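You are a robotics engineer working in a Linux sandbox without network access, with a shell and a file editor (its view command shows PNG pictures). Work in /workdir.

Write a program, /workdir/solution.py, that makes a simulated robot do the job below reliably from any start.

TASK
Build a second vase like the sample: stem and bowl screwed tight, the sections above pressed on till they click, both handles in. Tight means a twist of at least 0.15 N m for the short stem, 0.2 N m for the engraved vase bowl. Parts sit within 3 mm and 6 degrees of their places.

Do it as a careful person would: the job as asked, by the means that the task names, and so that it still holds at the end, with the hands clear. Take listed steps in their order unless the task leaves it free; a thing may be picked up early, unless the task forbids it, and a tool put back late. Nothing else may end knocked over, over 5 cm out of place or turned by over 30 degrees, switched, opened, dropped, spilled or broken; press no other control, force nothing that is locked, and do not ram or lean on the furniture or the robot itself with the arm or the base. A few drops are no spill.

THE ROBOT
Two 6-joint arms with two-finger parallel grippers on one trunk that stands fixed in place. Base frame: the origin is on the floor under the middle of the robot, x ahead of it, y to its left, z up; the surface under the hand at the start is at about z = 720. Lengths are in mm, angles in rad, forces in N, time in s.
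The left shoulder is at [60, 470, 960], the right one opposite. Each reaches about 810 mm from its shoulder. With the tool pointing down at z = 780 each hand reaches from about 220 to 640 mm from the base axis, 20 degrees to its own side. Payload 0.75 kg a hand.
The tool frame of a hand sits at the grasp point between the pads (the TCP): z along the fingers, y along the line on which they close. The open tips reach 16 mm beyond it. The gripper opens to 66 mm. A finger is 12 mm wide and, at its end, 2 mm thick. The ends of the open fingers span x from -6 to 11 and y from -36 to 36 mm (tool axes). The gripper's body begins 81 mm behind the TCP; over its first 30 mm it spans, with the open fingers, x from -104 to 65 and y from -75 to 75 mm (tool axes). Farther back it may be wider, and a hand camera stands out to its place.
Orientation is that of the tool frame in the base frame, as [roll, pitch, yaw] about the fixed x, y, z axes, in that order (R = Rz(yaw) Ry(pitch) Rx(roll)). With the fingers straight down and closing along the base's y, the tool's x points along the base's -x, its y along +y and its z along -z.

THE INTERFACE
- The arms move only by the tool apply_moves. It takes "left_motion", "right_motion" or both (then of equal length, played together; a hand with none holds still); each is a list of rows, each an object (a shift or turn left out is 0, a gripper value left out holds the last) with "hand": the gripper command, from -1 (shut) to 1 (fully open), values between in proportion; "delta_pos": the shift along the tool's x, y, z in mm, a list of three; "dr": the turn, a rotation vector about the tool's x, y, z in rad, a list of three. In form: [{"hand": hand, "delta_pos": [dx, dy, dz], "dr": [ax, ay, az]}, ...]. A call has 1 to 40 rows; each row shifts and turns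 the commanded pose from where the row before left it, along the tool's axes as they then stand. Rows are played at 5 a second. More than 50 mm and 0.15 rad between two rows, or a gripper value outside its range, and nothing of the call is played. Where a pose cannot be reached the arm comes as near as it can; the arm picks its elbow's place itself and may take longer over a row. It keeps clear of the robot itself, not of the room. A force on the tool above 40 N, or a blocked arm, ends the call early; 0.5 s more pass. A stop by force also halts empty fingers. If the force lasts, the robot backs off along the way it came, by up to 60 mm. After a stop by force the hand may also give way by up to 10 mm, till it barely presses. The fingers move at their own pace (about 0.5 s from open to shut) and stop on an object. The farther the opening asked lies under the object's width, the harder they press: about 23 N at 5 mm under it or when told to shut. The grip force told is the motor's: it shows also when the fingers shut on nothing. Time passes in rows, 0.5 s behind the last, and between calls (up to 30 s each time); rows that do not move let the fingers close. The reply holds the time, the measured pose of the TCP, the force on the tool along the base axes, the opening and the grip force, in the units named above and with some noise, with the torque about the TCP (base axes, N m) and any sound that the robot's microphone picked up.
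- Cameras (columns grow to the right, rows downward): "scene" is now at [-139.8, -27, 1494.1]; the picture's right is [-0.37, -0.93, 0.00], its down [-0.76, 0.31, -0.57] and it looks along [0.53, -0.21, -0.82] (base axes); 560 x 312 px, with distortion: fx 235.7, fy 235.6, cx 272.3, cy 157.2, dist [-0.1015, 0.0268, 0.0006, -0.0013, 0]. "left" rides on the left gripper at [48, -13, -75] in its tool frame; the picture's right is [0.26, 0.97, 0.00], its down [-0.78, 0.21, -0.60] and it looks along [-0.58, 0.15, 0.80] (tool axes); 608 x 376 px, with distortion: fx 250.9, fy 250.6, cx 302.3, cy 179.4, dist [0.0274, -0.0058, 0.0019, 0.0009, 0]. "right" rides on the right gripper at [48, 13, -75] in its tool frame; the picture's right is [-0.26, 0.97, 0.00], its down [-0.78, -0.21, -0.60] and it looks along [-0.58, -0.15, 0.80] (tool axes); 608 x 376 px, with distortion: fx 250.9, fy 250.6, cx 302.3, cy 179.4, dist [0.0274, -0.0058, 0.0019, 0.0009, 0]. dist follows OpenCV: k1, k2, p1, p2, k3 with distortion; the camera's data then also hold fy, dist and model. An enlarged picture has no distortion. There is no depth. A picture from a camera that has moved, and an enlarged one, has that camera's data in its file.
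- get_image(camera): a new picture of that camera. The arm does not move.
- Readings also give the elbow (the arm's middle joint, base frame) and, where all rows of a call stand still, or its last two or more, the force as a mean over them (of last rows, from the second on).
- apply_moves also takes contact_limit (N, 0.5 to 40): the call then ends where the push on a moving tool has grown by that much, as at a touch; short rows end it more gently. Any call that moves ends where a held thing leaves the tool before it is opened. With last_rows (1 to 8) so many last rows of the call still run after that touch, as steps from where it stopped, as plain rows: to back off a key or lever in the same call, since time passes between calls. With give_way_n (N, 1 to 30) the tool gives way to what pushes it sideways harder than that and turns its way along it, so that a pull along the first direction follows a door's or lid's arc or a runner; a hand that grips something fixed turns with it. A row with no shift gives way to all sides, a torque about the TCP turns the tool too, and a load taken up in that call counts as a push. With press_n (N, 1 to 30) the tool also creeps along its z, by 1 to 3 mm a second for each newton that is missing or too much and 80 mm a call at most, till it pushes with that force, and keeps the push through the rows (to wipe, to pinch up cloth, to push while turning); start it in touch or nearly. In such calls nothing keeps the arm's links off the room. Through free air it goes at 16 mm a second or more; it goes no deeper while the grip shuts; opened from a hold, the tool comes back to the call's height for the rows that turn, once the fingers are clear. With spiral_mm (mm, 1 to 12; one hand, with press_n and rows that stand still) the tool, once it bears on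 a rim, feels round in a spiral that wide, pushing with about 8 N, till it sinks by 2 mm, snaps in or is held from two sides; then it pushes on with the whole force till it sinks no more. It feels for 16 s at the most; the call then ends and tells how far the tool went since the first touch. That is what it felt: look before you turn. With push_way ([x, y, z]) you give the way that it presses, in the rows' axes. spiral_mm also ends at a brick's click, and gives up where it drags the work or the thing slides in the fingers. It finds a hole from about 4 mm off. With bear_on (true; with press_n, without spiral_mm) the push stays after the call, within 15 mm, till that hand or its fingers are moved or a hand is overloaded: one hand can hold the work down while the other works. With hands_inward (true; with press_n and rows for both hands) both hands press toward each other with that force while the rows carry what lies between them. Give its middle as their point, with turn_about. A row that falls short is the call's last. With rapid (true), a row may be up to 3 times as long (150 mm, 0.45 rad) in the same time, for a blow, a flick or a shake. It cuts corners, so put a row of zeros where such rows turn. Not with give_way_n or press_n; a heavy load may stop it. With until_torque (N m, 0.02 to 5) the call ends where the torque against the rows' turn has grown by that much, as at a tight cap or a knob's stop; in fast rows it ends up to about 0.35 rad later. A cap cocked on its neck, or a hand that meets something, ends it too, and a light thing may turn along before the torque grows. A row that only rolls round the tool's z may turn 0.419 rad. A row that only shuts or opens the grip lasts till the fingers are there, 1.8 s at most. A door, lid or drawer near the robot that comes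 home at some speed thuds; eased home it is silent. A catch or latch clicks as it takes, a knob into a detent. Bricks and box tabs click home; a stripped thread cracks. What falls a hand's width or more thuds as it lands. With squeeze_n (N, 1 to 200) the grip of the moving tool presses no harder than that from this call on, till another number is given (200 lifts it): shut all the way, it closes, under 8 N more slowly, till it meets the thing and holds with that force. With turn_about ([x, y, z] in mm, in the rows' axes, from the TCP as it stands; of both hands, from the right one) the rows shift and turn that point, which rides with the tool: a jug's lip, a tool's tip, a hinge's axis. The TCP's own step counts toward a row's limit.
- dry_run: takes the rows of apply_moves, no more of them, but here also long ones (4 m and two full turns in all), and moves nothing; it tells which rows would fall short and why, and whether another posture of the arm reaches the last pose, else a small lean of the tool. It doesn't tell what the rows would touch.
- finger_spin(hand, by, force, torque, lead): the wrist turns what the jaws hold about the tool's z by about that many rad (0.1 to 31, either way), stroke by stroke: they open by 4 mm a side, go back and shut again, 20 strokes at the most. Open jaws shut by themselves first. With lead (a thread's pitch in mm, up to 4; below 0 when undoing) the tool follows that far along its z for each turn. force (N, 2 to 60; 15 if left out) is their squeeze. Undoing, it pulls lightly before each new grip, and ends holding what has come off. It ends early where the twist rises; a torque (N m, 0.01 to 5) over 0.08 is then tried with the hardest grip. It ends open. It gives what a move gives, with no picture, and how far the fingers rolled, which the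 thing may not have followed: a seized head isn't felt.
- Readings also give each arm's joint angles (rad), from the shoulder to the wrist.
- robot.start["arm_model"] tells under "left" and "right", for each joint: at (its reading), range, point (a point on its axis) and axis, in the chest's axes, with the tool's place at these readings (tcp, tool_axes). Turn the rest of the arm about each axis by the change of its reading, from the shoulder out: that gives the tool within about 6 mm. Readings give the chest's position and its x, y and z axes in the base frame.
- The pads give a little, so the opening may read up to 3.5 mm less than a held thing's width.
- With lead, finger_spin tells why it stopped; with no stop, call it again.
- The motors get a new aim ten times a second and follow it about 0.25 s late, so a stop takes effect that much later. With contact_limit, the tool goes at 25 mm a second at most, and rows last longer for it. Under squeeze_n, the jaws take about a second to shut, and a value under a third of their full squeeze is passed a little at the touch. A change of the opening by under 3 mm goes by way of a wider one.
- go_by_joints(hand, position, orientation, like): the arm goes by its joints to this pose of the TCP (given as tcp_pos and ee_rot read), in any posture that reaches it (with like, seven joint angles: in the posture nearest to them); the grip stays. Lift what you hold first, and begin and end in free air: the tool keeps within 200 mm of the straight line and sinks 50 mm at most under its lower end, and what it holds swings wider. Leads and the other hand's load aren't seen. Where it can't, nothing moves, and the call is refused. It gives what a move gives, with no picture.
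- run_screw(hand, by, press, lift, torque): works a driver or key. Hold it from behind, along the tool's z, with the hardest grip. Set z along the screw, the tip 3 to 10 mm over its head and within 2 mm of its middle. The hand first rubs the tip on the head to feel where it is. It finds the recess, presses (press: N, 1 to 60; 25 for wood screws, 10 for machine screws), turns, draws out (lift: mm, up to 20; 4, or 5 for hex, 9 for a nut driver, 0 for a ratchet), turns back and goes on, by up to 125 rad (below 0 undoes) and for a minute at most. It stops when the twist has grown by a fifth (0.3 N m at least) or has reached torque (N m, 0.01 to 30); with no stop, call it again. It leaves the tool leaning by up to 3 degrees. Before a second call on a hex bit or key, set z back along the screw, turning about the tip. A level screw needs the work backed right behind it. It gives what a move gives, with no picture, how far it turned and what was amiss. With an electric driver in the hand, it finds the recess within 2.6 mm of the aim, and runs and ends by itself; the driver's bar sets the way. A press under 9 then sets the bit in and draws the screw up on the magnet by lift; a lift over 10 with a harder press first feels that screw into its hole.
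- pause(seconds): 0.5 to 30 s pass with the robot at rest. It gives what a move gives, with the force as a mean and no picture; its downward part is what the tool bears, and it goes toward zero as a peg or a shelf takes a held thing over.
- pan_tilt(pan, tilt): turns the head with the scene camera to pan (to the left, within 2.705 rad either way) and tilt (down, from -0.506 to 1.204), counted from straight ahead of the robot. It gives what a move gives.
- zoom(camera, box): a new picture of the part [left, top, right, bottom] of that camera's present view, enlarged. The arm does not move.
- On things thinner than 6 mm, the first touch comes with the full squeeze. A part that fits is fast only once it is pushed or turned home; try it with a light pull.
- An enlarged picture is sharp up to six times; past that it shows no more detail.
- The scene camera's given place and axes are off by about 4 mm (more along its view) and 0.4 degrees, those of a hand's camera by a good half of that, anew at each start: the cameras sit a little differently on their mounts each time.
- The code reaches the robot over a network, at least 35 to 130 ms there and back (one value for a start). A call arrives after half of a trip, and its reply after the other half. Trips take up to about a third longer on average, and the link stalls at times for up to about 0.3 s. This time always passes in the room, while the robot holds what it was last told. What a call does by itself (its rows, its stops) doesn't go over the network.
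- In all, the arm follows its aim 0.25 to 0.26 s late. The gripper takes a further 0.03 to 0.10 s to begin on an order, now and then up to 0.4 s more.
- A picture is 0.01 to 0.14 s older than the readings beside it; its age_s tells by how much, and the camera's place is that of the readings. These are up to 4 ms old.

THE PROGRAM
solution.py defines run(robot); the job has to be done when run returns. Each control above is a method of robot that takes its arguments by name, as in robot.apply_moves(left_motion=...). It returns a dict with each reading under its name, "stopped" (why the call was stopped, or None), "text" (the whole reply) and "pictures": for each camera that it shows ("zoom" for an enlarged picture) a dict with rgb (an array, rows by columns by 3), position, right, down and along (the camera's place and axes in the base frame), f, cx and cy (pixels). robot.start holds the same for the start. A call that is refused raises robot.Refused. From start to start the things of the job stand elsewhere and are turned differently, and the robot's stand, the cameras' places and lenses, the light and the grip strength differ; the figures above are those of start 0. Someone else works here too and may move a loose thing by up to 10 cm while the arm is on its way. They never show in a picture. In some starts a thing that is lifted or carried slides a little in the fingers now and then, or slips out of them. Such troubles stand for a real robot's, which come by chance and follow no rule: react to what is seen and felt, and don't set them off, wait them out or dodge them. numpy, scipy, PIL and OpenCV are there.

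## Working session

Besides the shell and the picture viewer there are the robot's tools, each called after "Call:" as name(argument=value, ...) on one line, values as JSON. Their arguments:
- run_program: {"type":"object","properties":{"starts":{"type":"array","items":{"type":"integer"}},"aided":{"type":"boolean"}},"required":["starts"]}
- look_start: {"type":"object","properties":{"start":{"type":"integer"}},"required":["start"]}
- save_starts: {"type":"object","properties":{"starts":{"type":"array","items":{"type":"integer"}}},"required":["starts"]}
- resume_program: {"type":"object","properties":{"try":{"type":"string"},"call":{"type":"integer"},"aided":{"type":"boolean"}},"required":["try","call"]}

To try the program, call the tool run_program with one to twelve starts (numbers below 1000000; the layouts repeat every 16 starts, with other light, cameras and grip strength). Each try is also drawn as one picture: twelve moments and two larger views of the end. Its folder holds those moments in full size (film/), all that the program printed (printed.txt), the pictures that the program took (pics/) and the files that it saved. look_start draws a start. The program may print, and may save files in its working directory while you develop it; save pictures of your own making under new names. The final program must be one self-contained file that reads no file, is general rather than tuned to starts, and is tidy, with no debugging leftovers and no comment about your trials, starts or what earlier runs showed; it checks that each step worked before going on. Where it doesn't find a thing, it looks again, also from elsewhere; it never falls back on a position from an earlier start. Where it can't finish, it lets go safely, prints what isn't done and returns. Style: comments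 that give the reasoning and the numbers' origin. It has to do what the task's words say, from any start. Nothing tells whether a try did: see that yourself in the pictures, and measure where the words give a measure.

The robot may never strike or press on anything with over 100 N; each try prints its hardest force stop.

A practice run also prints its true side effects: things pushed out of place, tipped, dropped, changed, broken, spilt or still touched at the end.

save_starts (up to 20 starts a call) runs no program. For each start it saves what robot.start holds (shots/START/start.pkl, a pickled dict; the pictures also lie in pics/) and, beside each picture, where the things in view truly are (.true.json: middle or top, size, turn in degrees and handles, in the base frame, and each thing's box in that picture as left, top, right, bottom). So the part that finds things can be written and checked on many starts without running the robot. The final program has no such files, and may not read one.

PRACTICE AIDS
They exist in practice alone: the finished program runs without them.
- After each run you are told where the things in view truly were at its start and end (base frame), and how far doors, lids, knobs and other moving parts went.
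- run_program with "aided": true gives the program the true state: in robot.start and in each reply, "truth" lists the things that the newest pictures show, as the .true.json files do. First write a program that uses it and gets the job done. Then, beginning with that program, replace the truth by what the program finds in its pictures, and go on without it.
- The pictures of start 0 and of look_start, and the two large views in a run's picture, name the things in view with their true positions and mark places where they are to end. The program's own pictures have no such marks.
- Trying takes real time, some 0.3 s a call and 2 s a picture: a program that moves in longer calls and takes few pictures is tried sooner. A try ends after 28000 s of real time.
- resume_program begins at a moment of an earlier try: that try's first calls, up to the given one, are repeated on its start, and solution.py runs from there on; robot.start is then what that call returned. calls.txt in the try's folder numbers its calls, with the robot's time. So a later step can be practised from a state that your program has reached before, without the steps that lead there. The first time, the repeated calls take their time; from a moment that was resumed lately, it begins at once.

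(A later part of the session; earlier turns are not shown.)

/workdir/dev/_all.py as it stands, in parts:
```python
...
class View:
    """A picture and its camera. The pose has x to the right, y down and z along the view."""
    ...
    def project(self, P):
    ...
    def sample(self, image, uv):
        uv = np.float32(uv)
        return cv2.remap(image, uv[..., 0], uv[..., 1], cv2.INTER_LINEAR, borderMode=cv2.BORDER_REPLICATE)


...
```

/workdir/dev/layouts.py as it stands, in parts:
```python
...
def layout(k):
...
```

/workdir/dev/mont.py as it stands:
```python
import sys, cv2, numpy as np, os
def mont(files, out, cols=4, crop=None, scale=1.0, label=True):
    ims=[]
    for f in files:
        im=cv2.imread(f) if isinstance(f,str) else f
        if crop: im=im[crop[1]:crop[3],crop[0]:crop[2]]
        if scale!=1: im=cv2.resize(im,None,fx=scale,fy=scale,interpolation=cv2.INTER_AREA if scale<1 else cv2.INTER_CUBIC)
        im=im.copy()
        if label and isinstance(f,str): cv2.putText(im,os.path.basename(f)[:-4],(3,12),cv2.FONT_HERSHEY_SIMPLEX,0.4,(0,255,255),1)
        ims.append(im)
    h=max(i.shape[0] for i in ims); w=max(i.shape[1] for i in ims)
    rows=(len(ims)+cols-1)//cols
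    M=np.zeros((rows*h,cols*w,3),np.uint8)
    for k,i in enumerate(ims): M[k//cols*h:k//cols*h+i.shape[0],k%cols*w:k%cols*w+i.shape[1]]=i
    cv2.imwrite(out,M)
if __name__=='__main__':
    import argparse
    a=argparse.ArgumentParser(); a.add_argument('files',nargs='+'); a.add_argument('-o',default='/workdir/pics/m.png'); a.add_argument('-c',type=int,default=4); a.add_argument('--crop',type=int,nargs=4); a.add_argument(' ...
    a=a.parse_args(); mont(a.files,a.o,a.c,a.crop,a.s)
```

Call:
run_program(starts=[24,25,26,27,28,29,30,31], aided=true)

```text
start 24: the program ran to its end; ended at 19 s after 13 calls; force stops 0; side effects: none; picture: runs/026_start24/film.png
truly, at the start (base frame, mm): vase foot middle [487.0, 88.0, 741.0], turned 175.0 degrees; black foot bead middle [445.0, -11.0, 725.0], turned 63.0 degrees; scroll handle middle [400.0, -97.0, 773.0], turned -89.0 degrees; scroll handle middle [344.0, -99.0, 773.0], turned -89.0 degrees; short stem middle [318.0, 49.0, 740.0], turned 122.0 degrees; engraved vase bowl middle [580.0, 238.0, 748.0], turned 124.0 degrees; copper band middle [377.0, 254.0, 731.0], turned -149.0 degrees; lugged shoulder middle [464.0, 341.0, 745.0], turned 2.0 degrees; copper collar middle [507.0, 253.0, 730.0], turned 3.0 degrees; black neck middle [558.0, 313.0, 741.0], turned -14.0 degrees; round knop middle [412.0, 135.0, 734.0], turned -158.0 degrees; fluted mouth middle [447.0, 442.0, 743.0], turned -94.0 degrees; handle block middle [372.0, -91.0, 732.0], turned 1.0 degrees; sample vase middle [555.0, -165.0, 864.0], turned -90.0 degrees; sample sign middle [475.0, -185.0, 733.0], turned -90.0 degrees; spanner middle [670.0, 250.0, 725.0], turned -85.0 degrees
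truly, at the end (base frame, mm): vase foot middle [487.0, 88.0, 741.0], turned 175.0 degrees; black foot bead middle [445.0, -11.0, 725.0], turned 63.0 degrees; scroll handle middle [400.0, -97.0, 773.0], turned -89.0 degrees; scroll handle middle [344.0, -99.0, 773.0], turned -89.0 degrees; short stem middle [318.0, 49.0, 740.0], turned 122.0 degrees; engraved vase bowl middle [580.0, 238.0, 748.0], turned 124.0 degrees; copper band middle [377.0, 254.0, 731.0], turned -149.0 degrees; lugged shoulder middle [464.0, 341.0, 745.0], turned 2.0 degrees; copper collar middle [507.0, 253.0, 730.0], turned 3.0 degrees; black neck middle [558.0, 313.0, 741.0], turned -14.0 degrees; round knop middle [412.0, 135.0, 734.0], turned -158.0 degrees; fluted mouth middle [447.0, 442.0, 743.0], turned -94.0 degrees

start 25: the program ran to its end; ended at 18 s after 12 calls; force stops 0; side effects: none; picture: runs/026_start25/film.png
truly, at the start (base frame, mm): vase foot middle [492.0, -8.0, 741.0], turned -171.0 degrees; black foot bead middle [347.0, 34.0, 725.0], turned -19.0 degrees; scroll handle middle [406.0, -139.0, 773.0], turned -76.0 degrees; scroll handle middle [351.0, -153.0, 773.0], turned -76.0 degrees; short stem middle [338.0, 100.0, 740.0], turned 7.0 degrees; engraved vase bowl middle [581.0, -91.0, 748.0], turned -170.0 degrees; copper band middle [562.0, 97.0, 731.0], turned -146.0 degrees; lugged shoulder middle [462.0, 230.0, 745.0], turned 137.0 degrees; copper collar middle [395.0, 110.0, 730.0], turned 171.0 degrees; black neck middle [508.0, 368.0, 741.0], turned 54.0 degrees; round knop middle [405.0, 52.0, 734.0], turned 80.0 degrees; fluted mouth middle [401.0, 331.0, 743.0], turned 122.0 degrees; handle block middle [377.0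, -140.0, 732.0], turned 14.0 degrees; sample vase middle [555.0, -215.0, 864.0], turned -90.0 degrees; spanner middle [670.0, 200.0, 725.0], turned -85.0 degrees; sample sign middle [475.0, -235.0, 733.0], turned -90.0 degrees
truly, at the end (base frame, mm): vase foot middle [492.0, -8.0, 741.0], turned -171.0 degrees; black foot bead middle [347.0, 34.0, 725.0], turned -19.0 degrees; scroll handle middle [406.0, -139.0, 773.0], turned -76.0 degrees; scroll handle middle [351.0, -153.0, 773.0], turned -76.0 degrees; short stem middle [338.0, 100.0, 740.0], turned 7.0 degrees; engraved vase bowl middle [581.0, -91.0, 748.0], turned -170.0 degrees; copper band middle [562.0, 97.0, 731.0], turned -146.0 degrees; lugged shoulder middle [462.0, 230.0, 745.0], turned 137.0 degrees; copper collar middle [395.0, 110.0, 730.0], turned 171.0 degrees; black neck middle [508.0, 368.0, 741.0], turned 54.0 degrees; round knop middle [405.0, 52.0, 734.0], turned 80.0 degrees; fluted mouth middle [401.0, 331.0, 743.0], turned 122.0 degrees

start 26: the program ran to its end; ended at 20 s after 13 calls; force stops 0; side effects: none; picture: runs/026_start26/film.png
truly, at the start (base frame, mm): vase foot middle [437.0, 90.0, 741.0], turned 53.0 degrees; black foot bead middle [239.0, 37.0, 725.0], turned 172.0 degrees; scroll handle middle [292.0, -97.0, 773.0], turned -82.0 degrees; scroll handle middle [237.0, -105.0, 773.0], turned -82.0 degrees; short stem middle [401.0, 187.0, 740.0], turned 153.0 degrees; engraved vase bowl middle [407.0, -30.0, 748.0], turned -25.0 degrees; copper band middle [282.0, 256.0, 731.0], turned 8.0 degrees; lugged shoulder middle [462.0, 316.0, 745.0], turned 24.0 degrees; copper collar middle [328.0, 141.0, 730.0], turned 117.0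 degrees; black neck middle [253.0, 186.0, 741.0], turned -65.0 degrees; round knop middle [305.0, 52.0, 734.0], turned -128.0 degrees; fluted mouth middle [365.0, 432.0, 743.0], turned -55.0 degrees; sample vase middle [455.0, -165.0, 864.0], turned -90.0 degrees; handle block middle [264.0, -94.0, 732.0], turned 8.0 degrees; sample sign middle [375.0, -185.0, 733.0], turned -90.0 degrees; hammer middle [610.0, -30.0, 736.0], turned -82.0 degrees
truly, at the end (base frame, mm): vase foot middle [437.0, 90.0, 741.0], turned 53.0 degrees; black foot bead middle [239.0, 37.0, 725.0], turned 172.0 degrees; scroll handle middle [292.0, -97.0, 773.0], turned -82.0 degrees; scroll handle middle [237.0, -105.0, 773.0], turned -82.0 degrees; short stem middle [401.0, 187.0, 740.0], turned 153.0 degrees; engraved vase bowl middle [407.0, -30.0, 748.0], turned -25.0 degrees; copper band middle [282.0, 256.0, 731.0], turned 8.0 degrees; lugged shoulder middle [462.0, 316.0, 745.0], turned 24.0 degrees; copper collar middle [328.0, 141.0, 730.0], turned 117.0 degrees; black neck middle [253.0, 186.0, 741.0], turned -65.0 degrees; round knop middle [305.0, 52.0, 734.0], turned -128.0 degrees; fluted mouth middle [365.0, 432.0, 743.0], turned -55.0 degrees; sample vase middle [455.0, -165.0, 864.0], turned -90.0 degrees

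start 27: the simulator could not run this start; take another

start 28: the program ran to its end; ended at 20 s after 17 calls; force stops 0; side effects: none; picture: runs/026_start28/film.png
truly, at the start (base frame, mm): vase foot middle [374.0, 132.0, 741.0], turned 11.0 degrees; black foot bead middle [288.0, 150.0, 725.0], turned 17.0 degrees; scroll handle middle [358.0, -103.0, 773.0], turned -107.0 degrees; scroll handle middle [304.0, -86.0, 773.0], turned -107.0 degrees; short stem middle [445.0, 243.0, 740.0], turned 109.0 degrees; engraved vase bowl middle [510.0, 185.0, 748.0], turned 2.0 degrees; copper band middle [307.0, 284.0, 731.0], turned -141.0 degrees; lugged shoulder middle [460.0, 441.0, 745.0], turned -176.0 degrees; copper collar middle [536.0, 301.0, 730.0], turned -131.0 degrees; black neck middle [325.0, 466.0, 741.0], turned -164.0 degrees; round knop middle [437.0, 354.0, 734.0], turned 30.0 degrees; fluted mouth middle [309.0, 371.0, 743.0], turned -94.0 degrees; handle block middle [333.0, -88.0, 732.0], turned -17.0 degrees; sample vase middle [505.0, -115.0, 864.0], turned -90.0 degrees; sample sign middle [425.0, -135.0, 733.0], turned -90.0 degrees; spanner middle [620.0, 300.0, 725.0], turned -85.0 degrees
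truly, at the end (base frame, mm): vase foot middle [374.0, 132.0, 741.0], turned 11.0 degrees; black foot bead middle [288.0, 150.0, 725.0], turned 17.0 degrees; scroll handle middle [358.0, -103.0, 773.0], turned -107.0 degrees; scroll handle middle [304.0, -86.0, 773.0], turned -107.0 degrees; short stem middle [445.0, 243.0, 740.0], turned 109.0 degrees; engraved vase bowl middle [510.0, 185.0, 748.0], turned 2.0 degrees; copper band middle [307.0, 284.0, 731.0], turned -141.0 degrees; lugged shoulder middle [460.0, 441.0, 745.0], turned -176.0 degrees; copper collar middle [536.0, 301.0, 730.0], turned -131.0 degrees; black neck middle [325.0, 466.0, 741.0], turned -164.0 degrees; round knop middle [437.0, 354.0, 734.0], turned 30.0 degrees; fluted mouth middle [309.0, 371.0, 743.0], turned -94.0 degrees
110 left hand would fall short: row 12, 13, 14, 15, 16, 17, 18, 19, 20, 21 (row 12: the arm would meet the robot's body; short by 4.0 mm and 0.0 rad; no clear posture reaches the last pose from here)
150 left hand would fall short: row 13, 14, 15, 16, 17, 18, 19, 20, 21 (row 13: the arm would meet the robot's body; short by 13.0 mm and 0.0 rad; no clear posture reaches the last pose from here)
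190 left hand would fall short: row 14, 15, 16, 17, 18, 19, 20, 21 (row 14: the arm would meet the robot's body; short by 4.0 mm and 0.0 rad; no clear posture reaches the last pose from here; it does with the tool turned by [0.0, 0.524, 0.0] rad about the base axes)
230 left hand would fall short: row 21 (row 21: the arm would meet the robot's body; short by 7.0 mm and 0.0 rad; no clear posture reaches the last pose from here; it does with the tool turned by [-0.192, 0.192, 0.0] rad about the base axes)

start 29: the program ran to its end; ended at 18 s after 12 calls; force stops 0; side effects: none; picture: runs/026_start29/film.png
truly, at the start (base frame, mm): vase foot middle [367.0, -48.0, 741.0], turned -113.0 degrees; black foot bead middle [429.0, 76.0, 725.0], turned 122.0 degrees; scroll handle middle [306.0, -264.0, 773.0], turned -80.0 degrees; scroll handle middle [251.0, -274.0, 773.0], turned -80.0 degrees; short stem middle [456.0, -20.0, 740.0], turned -84.0 degrees; engraved vase bowl middle [331.0, -150.0, 748.0], turned -150.0 degrees; copper band middle [332.0, 89.0, 731.0], turned -20.0 degrees; lugged shoulder middle [281.0, 264.0, 745.0], turned -110.0 degrees; copper collar middle [493.0, 65.0, 730.0], turned 6.0 degrees; black neck middle [387.0, 222.0, 741.0], turned -61.0 degrees; round knop middle [297.0, 169.0, 734.0], turned -2.0 degrees; fluted mouth middle [270.0, -33.0, 743.0], turned 34.0 degrees; sample vase middle [455.0, -315.0, 864.0], turned -90.0 degrees; handle block middle [278.0, -262.0, 732.0], turned 10.0 degrees; sample sign middle [375.0, -335.0, 733.0], turned -90.0 degrees; spanner middle [570.0, 100.0, 725.0], turned -85.0 degrees
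truly, at the end (base frame, mm): vase foot middle [367.0, -48.0, 741.0], turned -113.0 degrees; black foot bead middle [429.0, 76.0, 725.0], turned 122.0 degrees; scroll handle middle [306.0, -264.0, 773.0], turned -80.0 degrees; scroll handle middle [251.0, -274.0, 773.0], turned -80.0 degrees; short stem middle [456.0, -20.0, 740.0], turned -84.0 degrees; engraved vase bowl middle [331.0, -150.0, 748.0], turned -150.0 degrees; copper band middle [332.0, 89.0, 731.0], turned -20.0 degrees; lugged shoulder middle [281.0, 264.0, 745.0], turned -110.0 degrees; copper collar middle [493.0, 65.0, 730.0], turned 6.0 degrees; black neck middle [387.0, 222.0, 741.0], turned -61.0 degrees; round knop middle [297.0, 169.0, 734.0], turned -2.0 degrees; fluted mouth middle [270.0, -33.0, 743.0], turned 34.0 degrees; sample vase middle [455.0, -315.0, 864.0], turned -90.0 degrees; sample sign middle [375.0, -335.0, 733.0], turned -90.0 degrees; handle block middle [278.0, -262.0, 732.0], turned 10.0 degrees; empty sachet middle [512.0, 552.0, 721.0], its own corners [[512.0, 591.0, 722.0], [504.0, 510.0, 721.0], [549.0, 560.0, 720.0], [549.0, 560.0, 720.0]], 100% lying open

start 30: the program ran to its end; ended at 17 s after 13 calls; force stops 0; side effects: none; picture: runs/026_start30/film.png
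truly, at the start (base frame, mm): vase foot middle [224.0, 352.0, 741.0], turned -133.0 degrees; black foot bead middle [228.0, 208.0, 725.0], turned -105.0 degrees; scroll handle middle [364.0, -135.0, 773.0], turned -83.0 degrees; scroll handle middle [309.0, -142.0, 773.0], turned -83.0 degrees; short stem middle [405.0, 102.0, 740.0], turned -105.0 degrees; engraved vase bowl middle [429.0, 20.0, 748.0], turned 156.0 degrees; copper band middle [314.0, 214.0, 731.0], turned -174.0 degrees; lugged shoulder middle [259.0, -7.0, 745.0], turned 17.0 degrees; copper collar middle [480.0, 131.0, 730.0], turned -8.0 degrees; black neck middle [353.0, -6.0, 741.0], turned -164.0 degrees; round knop middle [448.0, -168.0, 734.0], turned 113.0 degrees; fluted mouth middle [398.0, 192.0, 743.0], turned -93.0 degrees; handle block middle [336.0, -131.0, 732.0], turned 7.0 degrees; sample vase middle [455.0, -265.0, 864.0], turned -90.0 degrees; empty sachet middle [511.0, 602.0, 721.0], its own corners [[512.0, 641.0, 722.0], [504.0, 560.0, 721.0], [549.0, 610.0, 720.0], [549.0, 610.0, 720.0]], 100% lying open; spanner middle [570.0, 150.0, 725.0], turned -85.0 degrees
truly, at the end (base frame, mm): vase foot middle [224.0, 352.0, 741.0], turned -133.0 degrees; black foot bead middle [228.0, 208.0, 725.0], turned -105.0 degrees; scroll handle middle [364.0, -135.0, 773.0], turned -83.0 degrees; scroll handle middle [309.0, -142.0, 773.0], turned -83.0 degrees; short stem middle [405.0, 102.0, 740.0], turned -105.0 degrees; engraved vase bowl middle [429.0, 20.0, 748.0], turned 156.0 degrees; copper band middle [314.0, 214.0, 731.0], turned -174.0 degrees; lugged shoulder middle [259.0, -7.0, 745.0], turned 17.0 degrees; copper collar middle [480.0, 131.0, 730.0], turned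 -8.0 degrees; black neck middle [353.0, -6.0, 741.0], turned -164.0 degrees; round knop middle [448.0, -168.0, 734.0], turned 113.0 degrees; fluted mouth middle [398.0, 192.0, 743.0], turned -93.0 degrees; sample vase middle [455.0, -265.0, 864.0], turned -90.0 degrees; sample sign middle [375.0, -285.0, 733.0], turned -90.0 degrees; empty sachet middle [511.0, 602.0, 721.0], its own corners [[512.0, 641.0, 722.0], [504.0, 560.0, 721.0], [549.0, 610.0, 720.0], [549.0, 610.0, 720.0]], 100% lying open

start 31: the program ran to its end; ended at 18 s after 12 calls; force stops 0; side effects: none; picture: runs/026_start31/film.png
truly, at the start (base frame, mm): vase foot middle [443.0, 120.0, 741.0], turned 18.0 degrees; black foot bead middle [305.0, -79.0, 725.0], turned 14.0 degrees; scroll handle middle [305.0, -174.0, 773.0], turned -87.0 degrees; scroll handle middle [249.0, -178.0, 773.0], turned -87.0 degrees; short stem middle [401.0, 382.0, 740.0], turned -123.0 degrees; engraved vase bowl middle [425.0, -24.0, 748.0], turned 81.0 degrees; copper band middle [334.0, 146.0, 731.0], turned 70.0 degrees; lugged shoulder middle [462.0, 232.0, 745.0], turned -55.0 degrees; copper collar middle [232.0, 199.0, 730.0], turned 57.0 degrees; black neck middle [306.0, 29.0, 741.0], turned 121.0 degrees; round knop middle [308.0, 266.0, 734.0], turned 133.0 degrees; fluted mouth middle [312.0, 349.0, 743.0], turned 60.0 degrees; sample vase middle [455.0, -215.0, 864.0], turned -90.0 degrees; handle block middle [277.0, -169.0, 732.0], turned 3.0 degrees; sample sign middle [375.0, -235.0, 733.0], turned -90.0 degrees; spanner middle [570.0, 200.0, 725.0], turned -85.0 degrees
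truly, at the end (base frame, mm): vase foot middle [443.0, 120.0, 741.0], turned 18.0 degrees; black foot bead middle [305.0, -79.0, 725.0], turned 14.0 degrees; scroll handle middle [305.0, -174.0, 773.0], turned -87.0 degrees; scroll handle middle [249.0, -178.0, 773.0], turned -87.0 degrees; short stem middle [401.0, 382.0, 740.0], turned -123.0 degrees; engraved vase bowl middle [425.0, -24.0, 748.0], turned 81.0 degrees; copper band middle [334.0, 146.0, 731.0], turned 70.0 degrees; lugged shoulder middle [462.0, 232.0, 745.0], turned -55.0 degrees; copper collar middle [232.0, 199.0, 730.0], turned 57.0 degrees; black neck middle [306.0, 29.0, 741.0], turned 121.0 degrees; round knop middle [308.0, 266.0, 734.0], turned 133.0 degrees; fluted mouth middle [312.0, 349.0, 743.0], turned 60.0 degrees; sample vase middle [455.0, -215.0, 864.0], turned -90.0 degrees
```

View /workdir/pics/m.png

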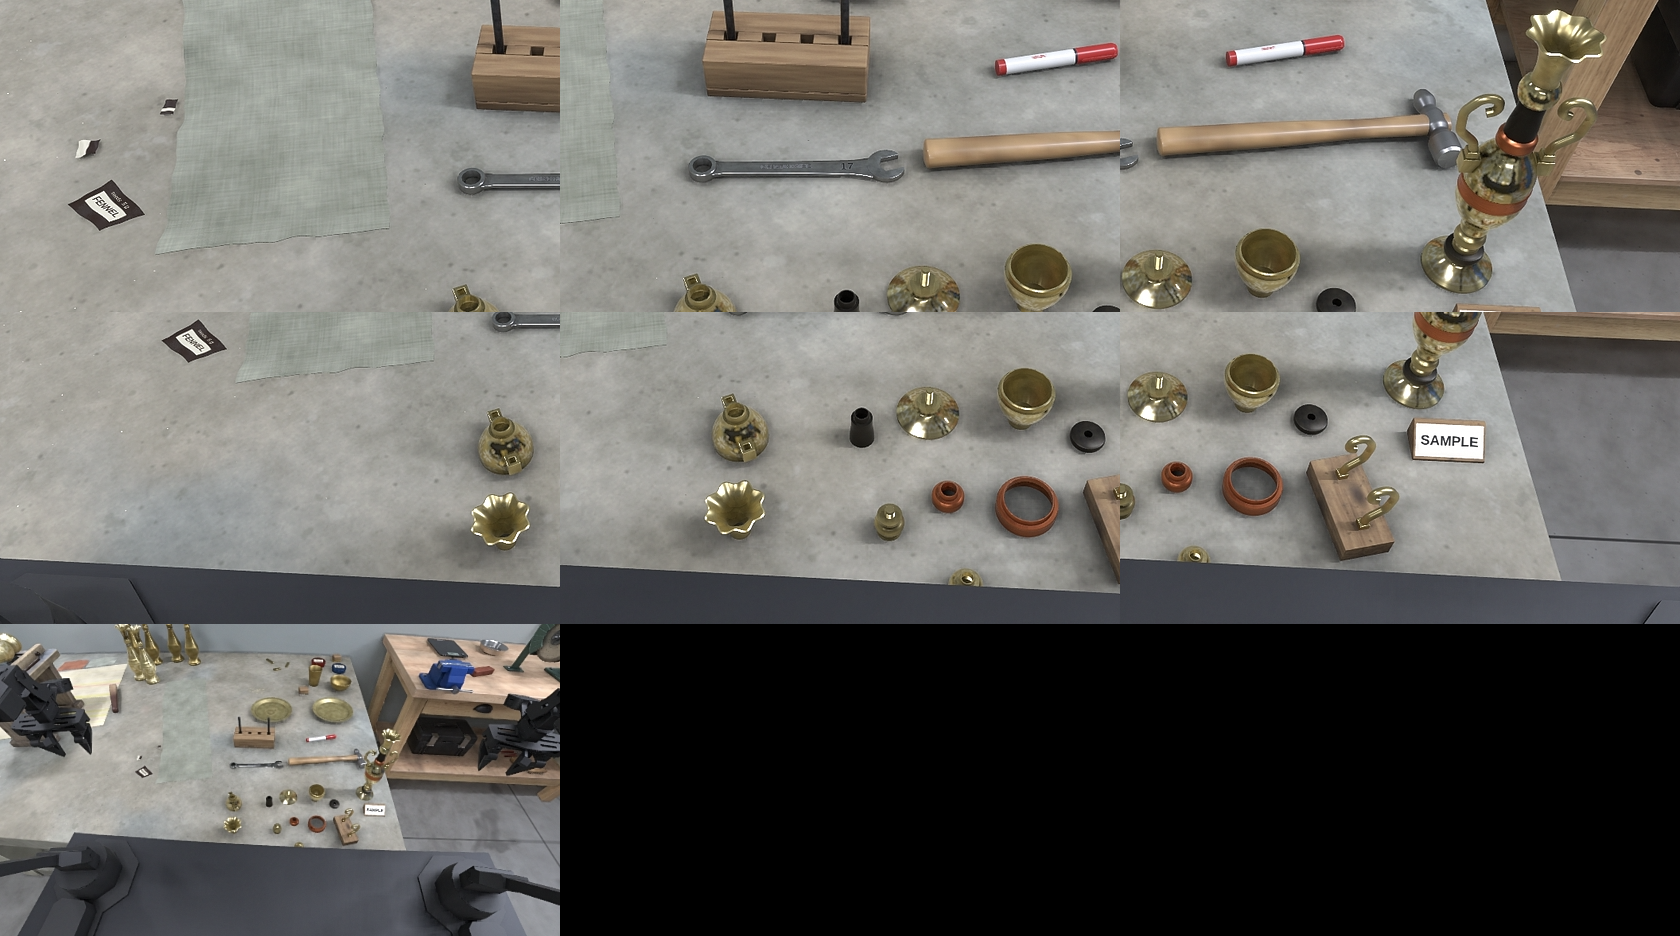

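```bash
cd /workdir/dev; cat > surv.py <<'EOF'
from lib import *
from layouts import layout
def load(k):
    R=pickle.load(open(glob.glob('/workdir/runs/02[56]_start%d'%k)[-1]+'/rec.pkl','rb'))
    return R
STARTS=[k for k in range(16,32) if k!=27]
EOF
python3 - <<'EOF'
from surv import *
out=[]
for k in STARTS:
    R=load(k); row=[]
    for i in (1,2,3):
        v=View(R[i]['pic']); y=(-260,60,380)[i-1]
        xs=np.arange(140,200,0.25); P=np.stack(np.broadcast_arrays(xs[None,:],y*0.8+np.arange(-60,60,2.)[:,None],833.),-1)
        g=np.median(v.sample(v.rgb.mean(-1),v.project(P)),axis=0); d=g[4:]-g[:-4]; row.append(xs[2:-2][d.argmax()])
    out.append(row)
out=np.array(out); print(out.T, out.mean(0), out.std(0))
# the sample's mouth: flute phase
Z=[]
for k in (22,29,30,31,23,26):
    R=load(k); L=layout(k%16); c=L['sample vase']['centre']; v=View(R[4]['pic']); 
    g=np.arange(-70,70,0.4); P=np.stack(np.broadcast_arrays(c[0]-g[:,None],c[1]-g[None,:],720+287.4),-1)
    Z.append(np.uint8(v.sample(v.rgb,v.project(P))[:,:,::-1]))
mont(Z,'/workdir/pics/m.png',3)
EOF
```

```text
[[180.25 174.5  176.   186.   182.25 184.75 170.75 176.   176.5  180.75 182.5  175.5  174.25 174.5  170.75]
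 [194.   196.   191.25 185.   185.5  185.5  171.25 176.5  195.25 190.   181.5  182.5  174.5  175.75 175.5 ]
 [180.   196.5  188.5  185.5  187.5  187.75 171.75 177.25 194.5  198.75 180.   182.   174.75 176.75 180.25]] [177.68 184.   184.12] [4.61 7.84 7.82]
```

View /workdir/pics/m.png

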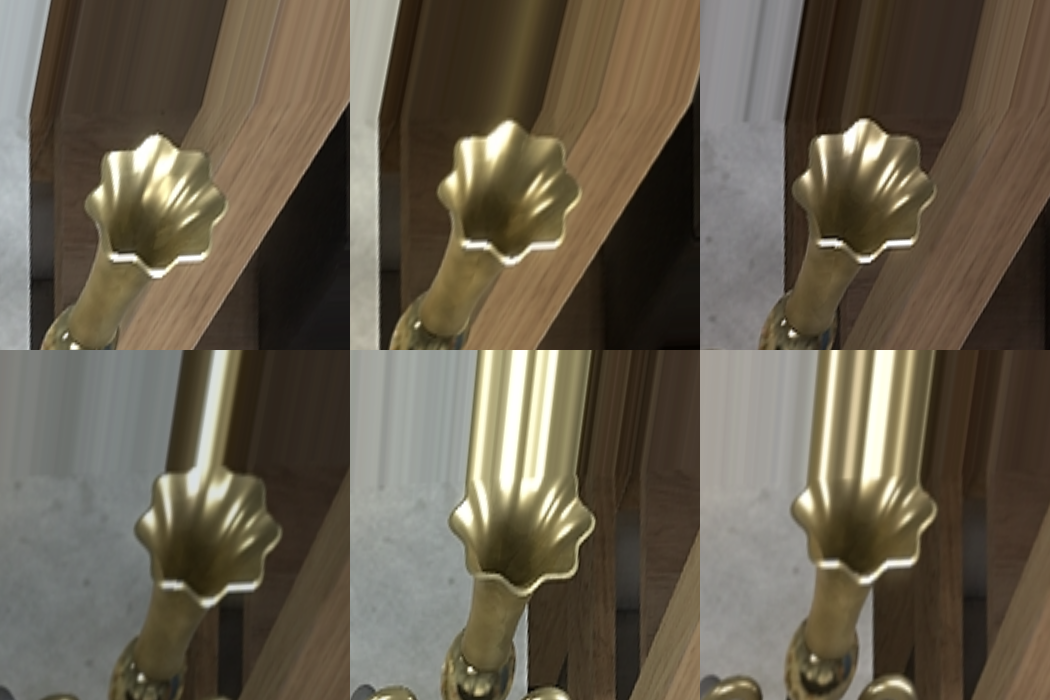

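```bash
cd /workdir; ls; wc -l src/* dev/*.py; cat dev/build.sh; cat src/a_geom.py src/b_shapes.py src/c_parts.py
```

```text
__pycache__
dev
pics
runs
shots
solution.py
src
start0
    76 src/a_geom.py
   154 src/b_shapes.py
    57 src/c_parts.py
   242 src/d_vision.py
   355 src/e_arm.py
   145 src/f_cell.py
  1029 dev/_all.py
    15 dev/an1.py
    21 dev/an2.py
    81 dev/arm0.py
    81 dev/base.py
    22 dev/cell0.py
   111 dev/cell1.py
    15 dev/cell2.py
    24 dev/ckpt.py
    30 dev/dcell.py
    78 dev/fitprof.py
     5 dev/h0.py
   111 dev/job0.py
    30 dev/kin.py
    30 dev/layouts.py
    35 dev/lib.py
    19 dev/mont.py
    59 dev/pfit.py
    13 dev/profiles.py
    32 dev/rect.py
    17 dev/show.py
     5 dev/show2.py
     6 dev/showlog.py
     6 dev/surv.py
    11 dev/t1.py
     9 dev/t10.py
    10 dev/t11.py
    14 dev/t12.py
    13 dev/t13.py
    22 dev/t14.py
    16 dev/t15.py
    17 dev/t16.py
    27 dev/t17.py
    29 dev/t2.py
    14 dev/t3.py
    35 dev/t4.py
    16 dev/t5.py
    12 dev/t6.py
     7 dev/t7.py
    27 dev/t8.py
    27 dev/t9.py
    22 dev/x1.py
    37 dev/x10.py
    54 dev/x11.py
    17 dev/x12.py
    36 dev/x2.py
    32 dev/x3.py
    18 dev/x4.py
    29 dev/x5.py
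    18 dev/x6.py
    16 dev/x7.py
    18 dev/x8.py
    32 dev/x9.py
  3539 total
#!/bin/bash
# build.sh [extra files]: concatenates the sources and the given files into solution.py
cd /workdir; cat src/[a-z]_*.py "$@" > solution.py; python3 -m py_compile solution.py && wc -l solution.py
import math

import cv2
import numpy as np
from scipy.interpolate import CubicSpline
from scipy.spatial import ConvexHull
from scipy.spatial.transform import Rotation

TABLE = 720.0
UP = np.array([0.0, 0.0, 1.0])
DOWN = np.diag([-1.0, 1.0, -1.0])       # tool axes with the fingers straight down


# ---------------------------------------------------------------- geometry

def vec(*values):
    return np.array(values, float)


def norm(v):
    return float(np.linalg.norm(v))


def unit(v):
    return v / np.maximum(np.linalg.norm(v, axis=-1, keepdims=True), 1e-9)


def rot(v):
    return cv2.Rodrigues(np.array(v, float))[0]


def rotvec(R):
    return Rotation.from_matrix(R).as_rotvec()


def wrap(angle, period=2 * math.pi):
    return (angle + period / 2) % period - period / 2


def frame(p=(0, 0, 0), R=np.eye(3)):
    T = np.eye(4)
    T[:3, :3], T[:3, 3] = R, p
    return T


def inverse(T):
    return frame(-T[:3, :3].T @ T[:3, 3], T[:3, :3].T)


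def apply(T, P):
    return np.asarray(P, float) @ T[:3, :3].T + T[:3, 3]


def shifted(T, by):
    return frame(by) @ T


def twist(x, centre):
    """The motion that shifts `centre` by x[:3] and turns about it by x[3:]."""
    R = rot(x[3:])
    return frame(centre + x[:3] - R @ centre, R)


def difference(A, B):
    """Shift and turn (base axes) that take pose B to pose A."""
    return np.r_[A[:3, 3] - B[:3, 3], rotvec(A[:3, :3] @ B[:3, :3].T)]


def swing(a, b):
    """The shortest turn from direction a to direction b, as a rotation vector."""
    axis = np.cross(unit(a), unit(b))
    return unit(axis) * math.atan2(norm(axis), unit(a) @ unit(b))


def heading(v):
    return math.atan2(v[1], v[0])


# ---------------------------------------------------------------- shapes
# A solid gives its contour as seen from a point (points, tangents, outward
# normals, and whether each lies on the outline or on an inner crease) and
# tells which points lie inside it.

def merged(pieces):
    return tuple(np.concatenate(column) for column in zip(*pieces))


class Lathe:
    """A turned solid. The profile (radius, height) runs out along the bottom, up and in again."""
    CELL = 0.2

    def __init__(self, profile, faint=None):
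        self.profile = np.array(profile, float)
        self.faint = faint      # above this height the profile is only a rough bound
        self.run = np.roll(self.profile, -1, axis=0) - self.profile
        self.normal = unit(self.run[:, ::-1] * [1, -1])
        self.sharp = np.sum(self.normal * np.roll(self.normal, 1, axis=0), axis=1) < 0.8
        low, high = self.profile[:, 1].min(), self.profile[:, 1].max()
        radius = self.profile[:, 0].max()
        self.centre, self.bound = vec(0, 0, (low + high) / 2), math.hypot(radius, (high - low) / 2)
        self.low = low
        self.mask = np.zeros((int((high - low) / self.CELL) + 1, int(radius / self.CELL) + 1), np.uint8)
        cv2.fillPoly(self.mask, [np.int32(((self.profile - [0, low]) / self.CELL - 0.5) * 16)], 1, shift=4)

    def inside(self, P):
        row = np.floor((P[..., 2] - self.low) / self.CELL).astype(int)
        col = (np.hypot(P[..., 0], P[..., 1]) / self.CELL).astype(int)
        ok = (row >= 0) & (row < self.mask.shape[0]) & (col < self.mask.shape[1])
        return ok & (self.mask[np.where(ok, row, 0), np.where(ok, col, 0)] > 0)

    def contour(self, eye, spacing):
        (r, z), (nr, nz) = self.profile.T, self.normal.T
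        far, towards = max(math.hypot(eye[0], eye[1]), 1e-6), heading(eye)
        offset = nz * (eye[2] - z) - nr * r
        # Each profile corner is a circle: it shows where just one of its two
        # faces is turned to the eye, or where both are and it is a sharp crease.
        counts = np.maximum((2 * math.pi * r / spacing).astype(int), 1)
        i = np.repeat(np.arange(len(r)), counts)
        phi = 2 * math.pi * ((np.arange(len(i)) - np.repeat(np.cumsum(counts) - counts, counts) + 0.5) / counts[i])
        front, front_before = (nr[j] * far * np.cos(phi) + offset[j] > 0 for j in (i, i - 1))
        keep = ((front != front_before) | (front & self.sharp[i])) & (r[i] > 1)
        i, phi, outline = i[keep], phi[keep] + towards, (front != front_before)[keep]
        out = np.c_[np.cos(phi), np.sin(phi), np.zeros(len(phi))]
        mean = unit(self.normal[i] + self.normal[i - 1])
        circles = (out * r[i, None] + UP * z[i, None], np.cross(UP, out), out * mean[:, :1] + UP * mean[:, 1:], outline)
        # Each profile segment is a cone with two straight outline edges.
        length = np.linalg.norm(self.run, axis=1)
        s = np.arange(spacing / 2, length.sum(), spacing)
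        i = np.searchsorted(np.cumsum(length), s)
        at = self.profile[i] + self.run[i] * (1 - (np.cumsum(length)[i] - s) / length[i])[:, None]
        keep = (np.abs(offset[i]) < np.abs(nr[i]) * far) & (at[:, 0] > 1)
        i, at = np.tile(i[keep], 2), np.tile(at[keep], (2, 1))
        phi = towards + np.arccos(-offset[i] / (nr[i] * far)) * np.repeat([1, -1], len(i) // 2)
        out = np.c_[np.cos(phi), np.sin(phi), np.zeros(len(phi))]
        lines = (out * at[:, :1] + UP * at[:, 1:], unit(out * self.run[i, :1] + UP * self.run[i, 1:]),
                 out * nr[i, None] + UP * nz[i, None], np.ones(len(i), bool))
        points = merged([circles, lines])
        return points if self.faint is None else tuple(a[points[0][:, 2] < self.faint] for a in points)


class Hull:
    """The convex solid round some corners."""

    def __init__(self, corners, drawn=True, above=-1e3):
        self.corners, self.above = np.array(corners, float), above      # only edges above that z are drawn
        hull = ConvexHull(self.corners)
        self.planes = np.unique(hull.equations.round(5), axis=0)
        self.edges = [(*self.corners[np.delete(hull.simplices[a], k)], hull.equations[a, :3], hull.equations[b, :3])
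                      for a in range(len(hull.simplices)) for k, b in enumerate(hull.neighbors[a])
                      if drawn and a < b and hull.equations[a, :3] @ hull.equations[b, :3] < 0.99]
        self.centre = (self.corners.min(0) + self.corners.max(0)) / 2
        self.bound = np.linalg.norm(self.corners - self.centre, axis=1).max()

    def inside(self, P):
        return (P @ self.planes[:, :3].T + self.planes[:, 3] < 0).all(-1)

    def contour(self, eye, spacing):
        pieces = [(np.zeros((0, 3)),) * 3 + (np.zeros(0, bool),)]
        for a, b, n, m in self.edges:
            facing = int(n @ (eye - a) > 0) + int(m @ (eye - a) > 0)
            if facing:
                count = max(int(norm(b - a) / spacing), 1)
                ones = np.ones((count, 1))
                pieces.append((a + (b - a) * ((np.arange(count) + 0.5) / count)[:, None], ones * unit(b - a),
                               ones * unit(n + m), np.full(count, facing == 1)))
        points = merged(pieces)
        return tuple(a[points[0][:, 2] > self.above] for a in points)


def box(x, y, z, drawn=True):
    return Hull([(a, b, c) for a in x for b in y for c in z], drawn)


class Tube:
    """A round bar bent through some points of the x-z plane."""

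    def __init__(self, points, radius, step=1.0):
        points = np.reshape(points, (-1, 2))
        run = np.r_[0, np.cumsum(np.linalg.norm(np.diff(points, axis=0), axis=1))]
        path = CubicSpline(run, points, bc_type='natural')(np.arange(0, run[-1], step))
        self.path, self.radius, self.step = np.insert(path, 1, 0, axis=1), radius, step
        self.along = unit(np.gradient(self.path, axis=0))
        self.centre = (self.path.min(0) + self.path.max(0)) / 2
        self.bound = np.linalg.norm(self.path - self.centre, axis=1).max() + radius

    def inside(self, P):
        result = np.abs(P[..., 1]) < self.radius
        result[result] = np.linalg.norm(P[result][:, None] - self.path[2:-2], axis=-1).min(1, initial=99) < self.radius
        return result

    def contour(self, eye, spacing):
        every = max(int(round(spacing / self.step)), 1)
        path, along = self.path[1:-1:every], self.along[1:-1:every]
        side = np.cross(along, unit(eye - path))
        keep = np.linalg.norm(side, axis=1) > 0.4
        path, along, side = path[keep], along[keep], unit(side[keep])
        return merged([(path + sign * self.radius * side, along, sign * side, np.ones(len(path), bool))
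                       for sign in (1, -1)])


class Wire:
    """A closed level line through points that lie close together: an outer rim, or a crease on a top face."""

    def __init__(self, points, along, rim):
        self.points, self.along, self.rim = points, unit(along), rim
        self.step = norm(points[1] - points[0])
        self.centre, self.bound = points.mean(0), 0.0

    def contour(self, eye, spacing):
        every = max(int(round(spacing / self.step)), 1)
        along = self.along[::every]
        out = unit(np.cross(along, UP)) if self.rim else np.broadcast_to(UP, along.shape)
        return self.points[::every], along, out, np.full(len(along), self.rim)


def square(x, half, z):
    corners = vec(x, 0, z) + half * vec((1, 1, 0), (-1, 1, 0), (-1, -1, 0), (1, -1, 0), (1, 1, 0))
    points = np.concatenate([np.linspace(a, b, 25)[2:-2] for a, b in zip(corners, corners[1:])])
    return Wire(points, np.repeat(np.diff(corners, axis=0), 21, axis=0), False)


class Shape:
    """Solids of one colour. Its frame has z up from the middle of its bottom face."""

    def __init__(self, colour, solids, radius=0.0, height=0.0, seat=0.0):
        self.colour, self.solids = colour, solids
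        self.radius, self.height = radius, height
        self.seat = seat        # height of the face on which the next section comes to rest
        count = int(height / max(radius, 1)) + 1        # balls (centre, radius) that cover it
        self.balls = np.array([(0, 0, height * (k + 0.5) / count, math.hypot(radius, height / count / 2)) for k in range(count)])


# ---------------------------------------------------------------- the kit
# Profiles (radius, height in mm) were fitted to enlarged pictures of each part, to about 0.15 mm.
# The seat heights add up to the sample's 288 mm.

def turned(colour, seat, *profile, more=(), faint=None):
    profile = np.reshape(profile, (-1, 2))
    return Shape(colour, [Lathe(profile, faint), *more], profile[:, 0].max(), profile[:, 1].max(), seat)


def fluted_rim():
    angle = np.linspace(0, 2 * math.pi, 240, endpoint=False)
    radius = 26.6 + 2.2 * np.cos(8 * angle)
    points = np.c_[radius * np.cos(angle), radius * np.sin(angle), np.full(240, 44.4)]
    return Wire(points, np.roll(points, -1, axis=0) - np.roll(points, 1, axis=0), True)


LUG = vec(31, 0, 28)        # the mouth of a handle's socket on the shoulder
LUGS = [solid for x in (LUG[0], -LUG[0]) for solid in (box((x - 7, x + 7), (-6.6, 6.6), (12, 28)), square(x, 3.45, 28))]

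SHAPES = {
    'foot': turned('brass', 22.0, 0, 0, 32.9, 0, 33.1, 4, 26.7, 8.4, 20.3, 13, 16.6, 16.2, 14.3, 18.6, 13, 22.05,
                   3.67, 22.05, 3.67, 42.3, 3.1, 43.1, 0, 43.1),
    'bead': turned('black', 10.0, 4.44, 0, 15.3, 0, 17.7, 1.55, 18.5, 5, 17.7, 8.45, 15.3, 10, 4.44, 10),
    'stem': turned('brass', 30.0, 4.9, 0, 11.9, 0, 11.9, 3, 9.4, 6, 10.15, 7.35, 13.55, 11.15, 14.3, 14.9, 13.5, 18.9,
                   10.15, 22.6, 9.4, 24, 11.9, 26.9, 11.9, 29.95, 4.74, 29.95, 4.74, 38.6, 3.9, 39.9, 0, 39.9, 0, 12, 4, 12),
    'bowl': turned('brass', 50.0, 5.3, 0, 12.95, 0, 12.85, 6.1, 14.1, 9.85, 17.3, 15.4, 21.4, 21.3, 25.1, 28.7, 27.85, 37.1,
                   28.9, 42.3, 28.9, 50.1, 26.45, 50.1, 26.45, 55, 25.3, 56.1, 24.6, 56.1, 24.45, 50.7, 25, 45, 22.5, 29,
                   14.3, 20, 13, 14, 0, 14, 0, 10, 5, 10),
    'band': turned('copper', 16.0, 27.25, 0, 29.25, 0, 29.95, 1.6, 29.8, 3.8, 29.8, 12.3, 29.95, 14.2, 29.3, 16.05,
                   25.55, 16.05, 25.55, 21, 24.35, 22.05, 23.7, 22.05, 23.7, 15.1, 27.25, 12),
    'shoulder': turned('brass', 43.0, 26.5, 0, 29.15, 0, 29.15, 9, 28.6, 13.35, 25.45, 22.1, 20.7, 30.2, 15.75, 37.4, 14.05, 41.6,
                       13.6, 43.2, 10.55, 43.2, 10.55, 49, 9.6, 50.2, 8.75, 50.2, 8.7, 42.4, 12.8, 35.8, 23, 22, 26.5, 8,
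                       more=LUGS),
    'collar': turned('copper', 14.0, 11.3, 0, 13.9, 0, 15.6, 2.1, 15.95, 3.5, 16, 10.3, 15.35, 11.7, 13.05, 14.05,
                     9.5, 14.05, 9.5, 20, 8.55, 21.05, 7.7, 21.05, 7.7, 13.2, 11.3, 11.9),
    'neck': turned('black', 36.0, 10.3, 0, 12.9, 0, 12.35, 11.7, 11.45, 18, 10.9, 25.9, 10.9, 35.9, 8.2, 35.9, 8.2, 41.5,
                   7.1, 42.85, 6.35, 42.85, 6.35, 34.8, 7.7, 31.6, 10.3, 7),
    'knop': turned('brass', 22.0, 8.95, 0, 11.35, 0, 13.95, 3.35, 15.6, 8.9, 15.75, 12.2, 14.95, 16.1, 13.45, 19.5, 10.55, 22,
                   7.1, 22, 7.1, 27.6, 6.15, 28.9, 5.3, 28.9, 5.3, 21, 11, 16, 8.95, 7),
    'mouth': turned('brass', 45.0, 7.4, 0, 10.25, 0, 10.25, 11.1, 11.35, 19.1, 13.3, 26.9, 15.7, 32.55, 19.5, 38.5, 23, 44,
                    22, 44, 14.5, 33, 8.5, 18.2, 7.3, 7.1, more=[fluted_rim()], faint=34),
}
ORDER = list(SHAPES)


def fingers(gap):
    """Both fingers in the tool frame, as fitted to pictures: a wedge at the tip, and a rough bound behind it."""
    tip = [(x, y, 16) for x in (-1.2, 8.7) for y in (-0.1, 1.5)]
    middle = [(x, y, -30) for x in (-18.2, 17.7) for y in (4.65, 22.2)]
    root = [(x, y, z) for x, z in ((-22, -62), (30, -55), (28, -40)) for y in (6, 28)]
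    solids = []
    for side in (1, -1):
        place = lambda corners: (np.array(corners) + [0, gap / 2, 0]) * [1, side, 1]
        solids += [Hull(place(tip + middle), above=-22), Hull(place(middle + root), drawn=False)]
    return Shape('black', solids)
```

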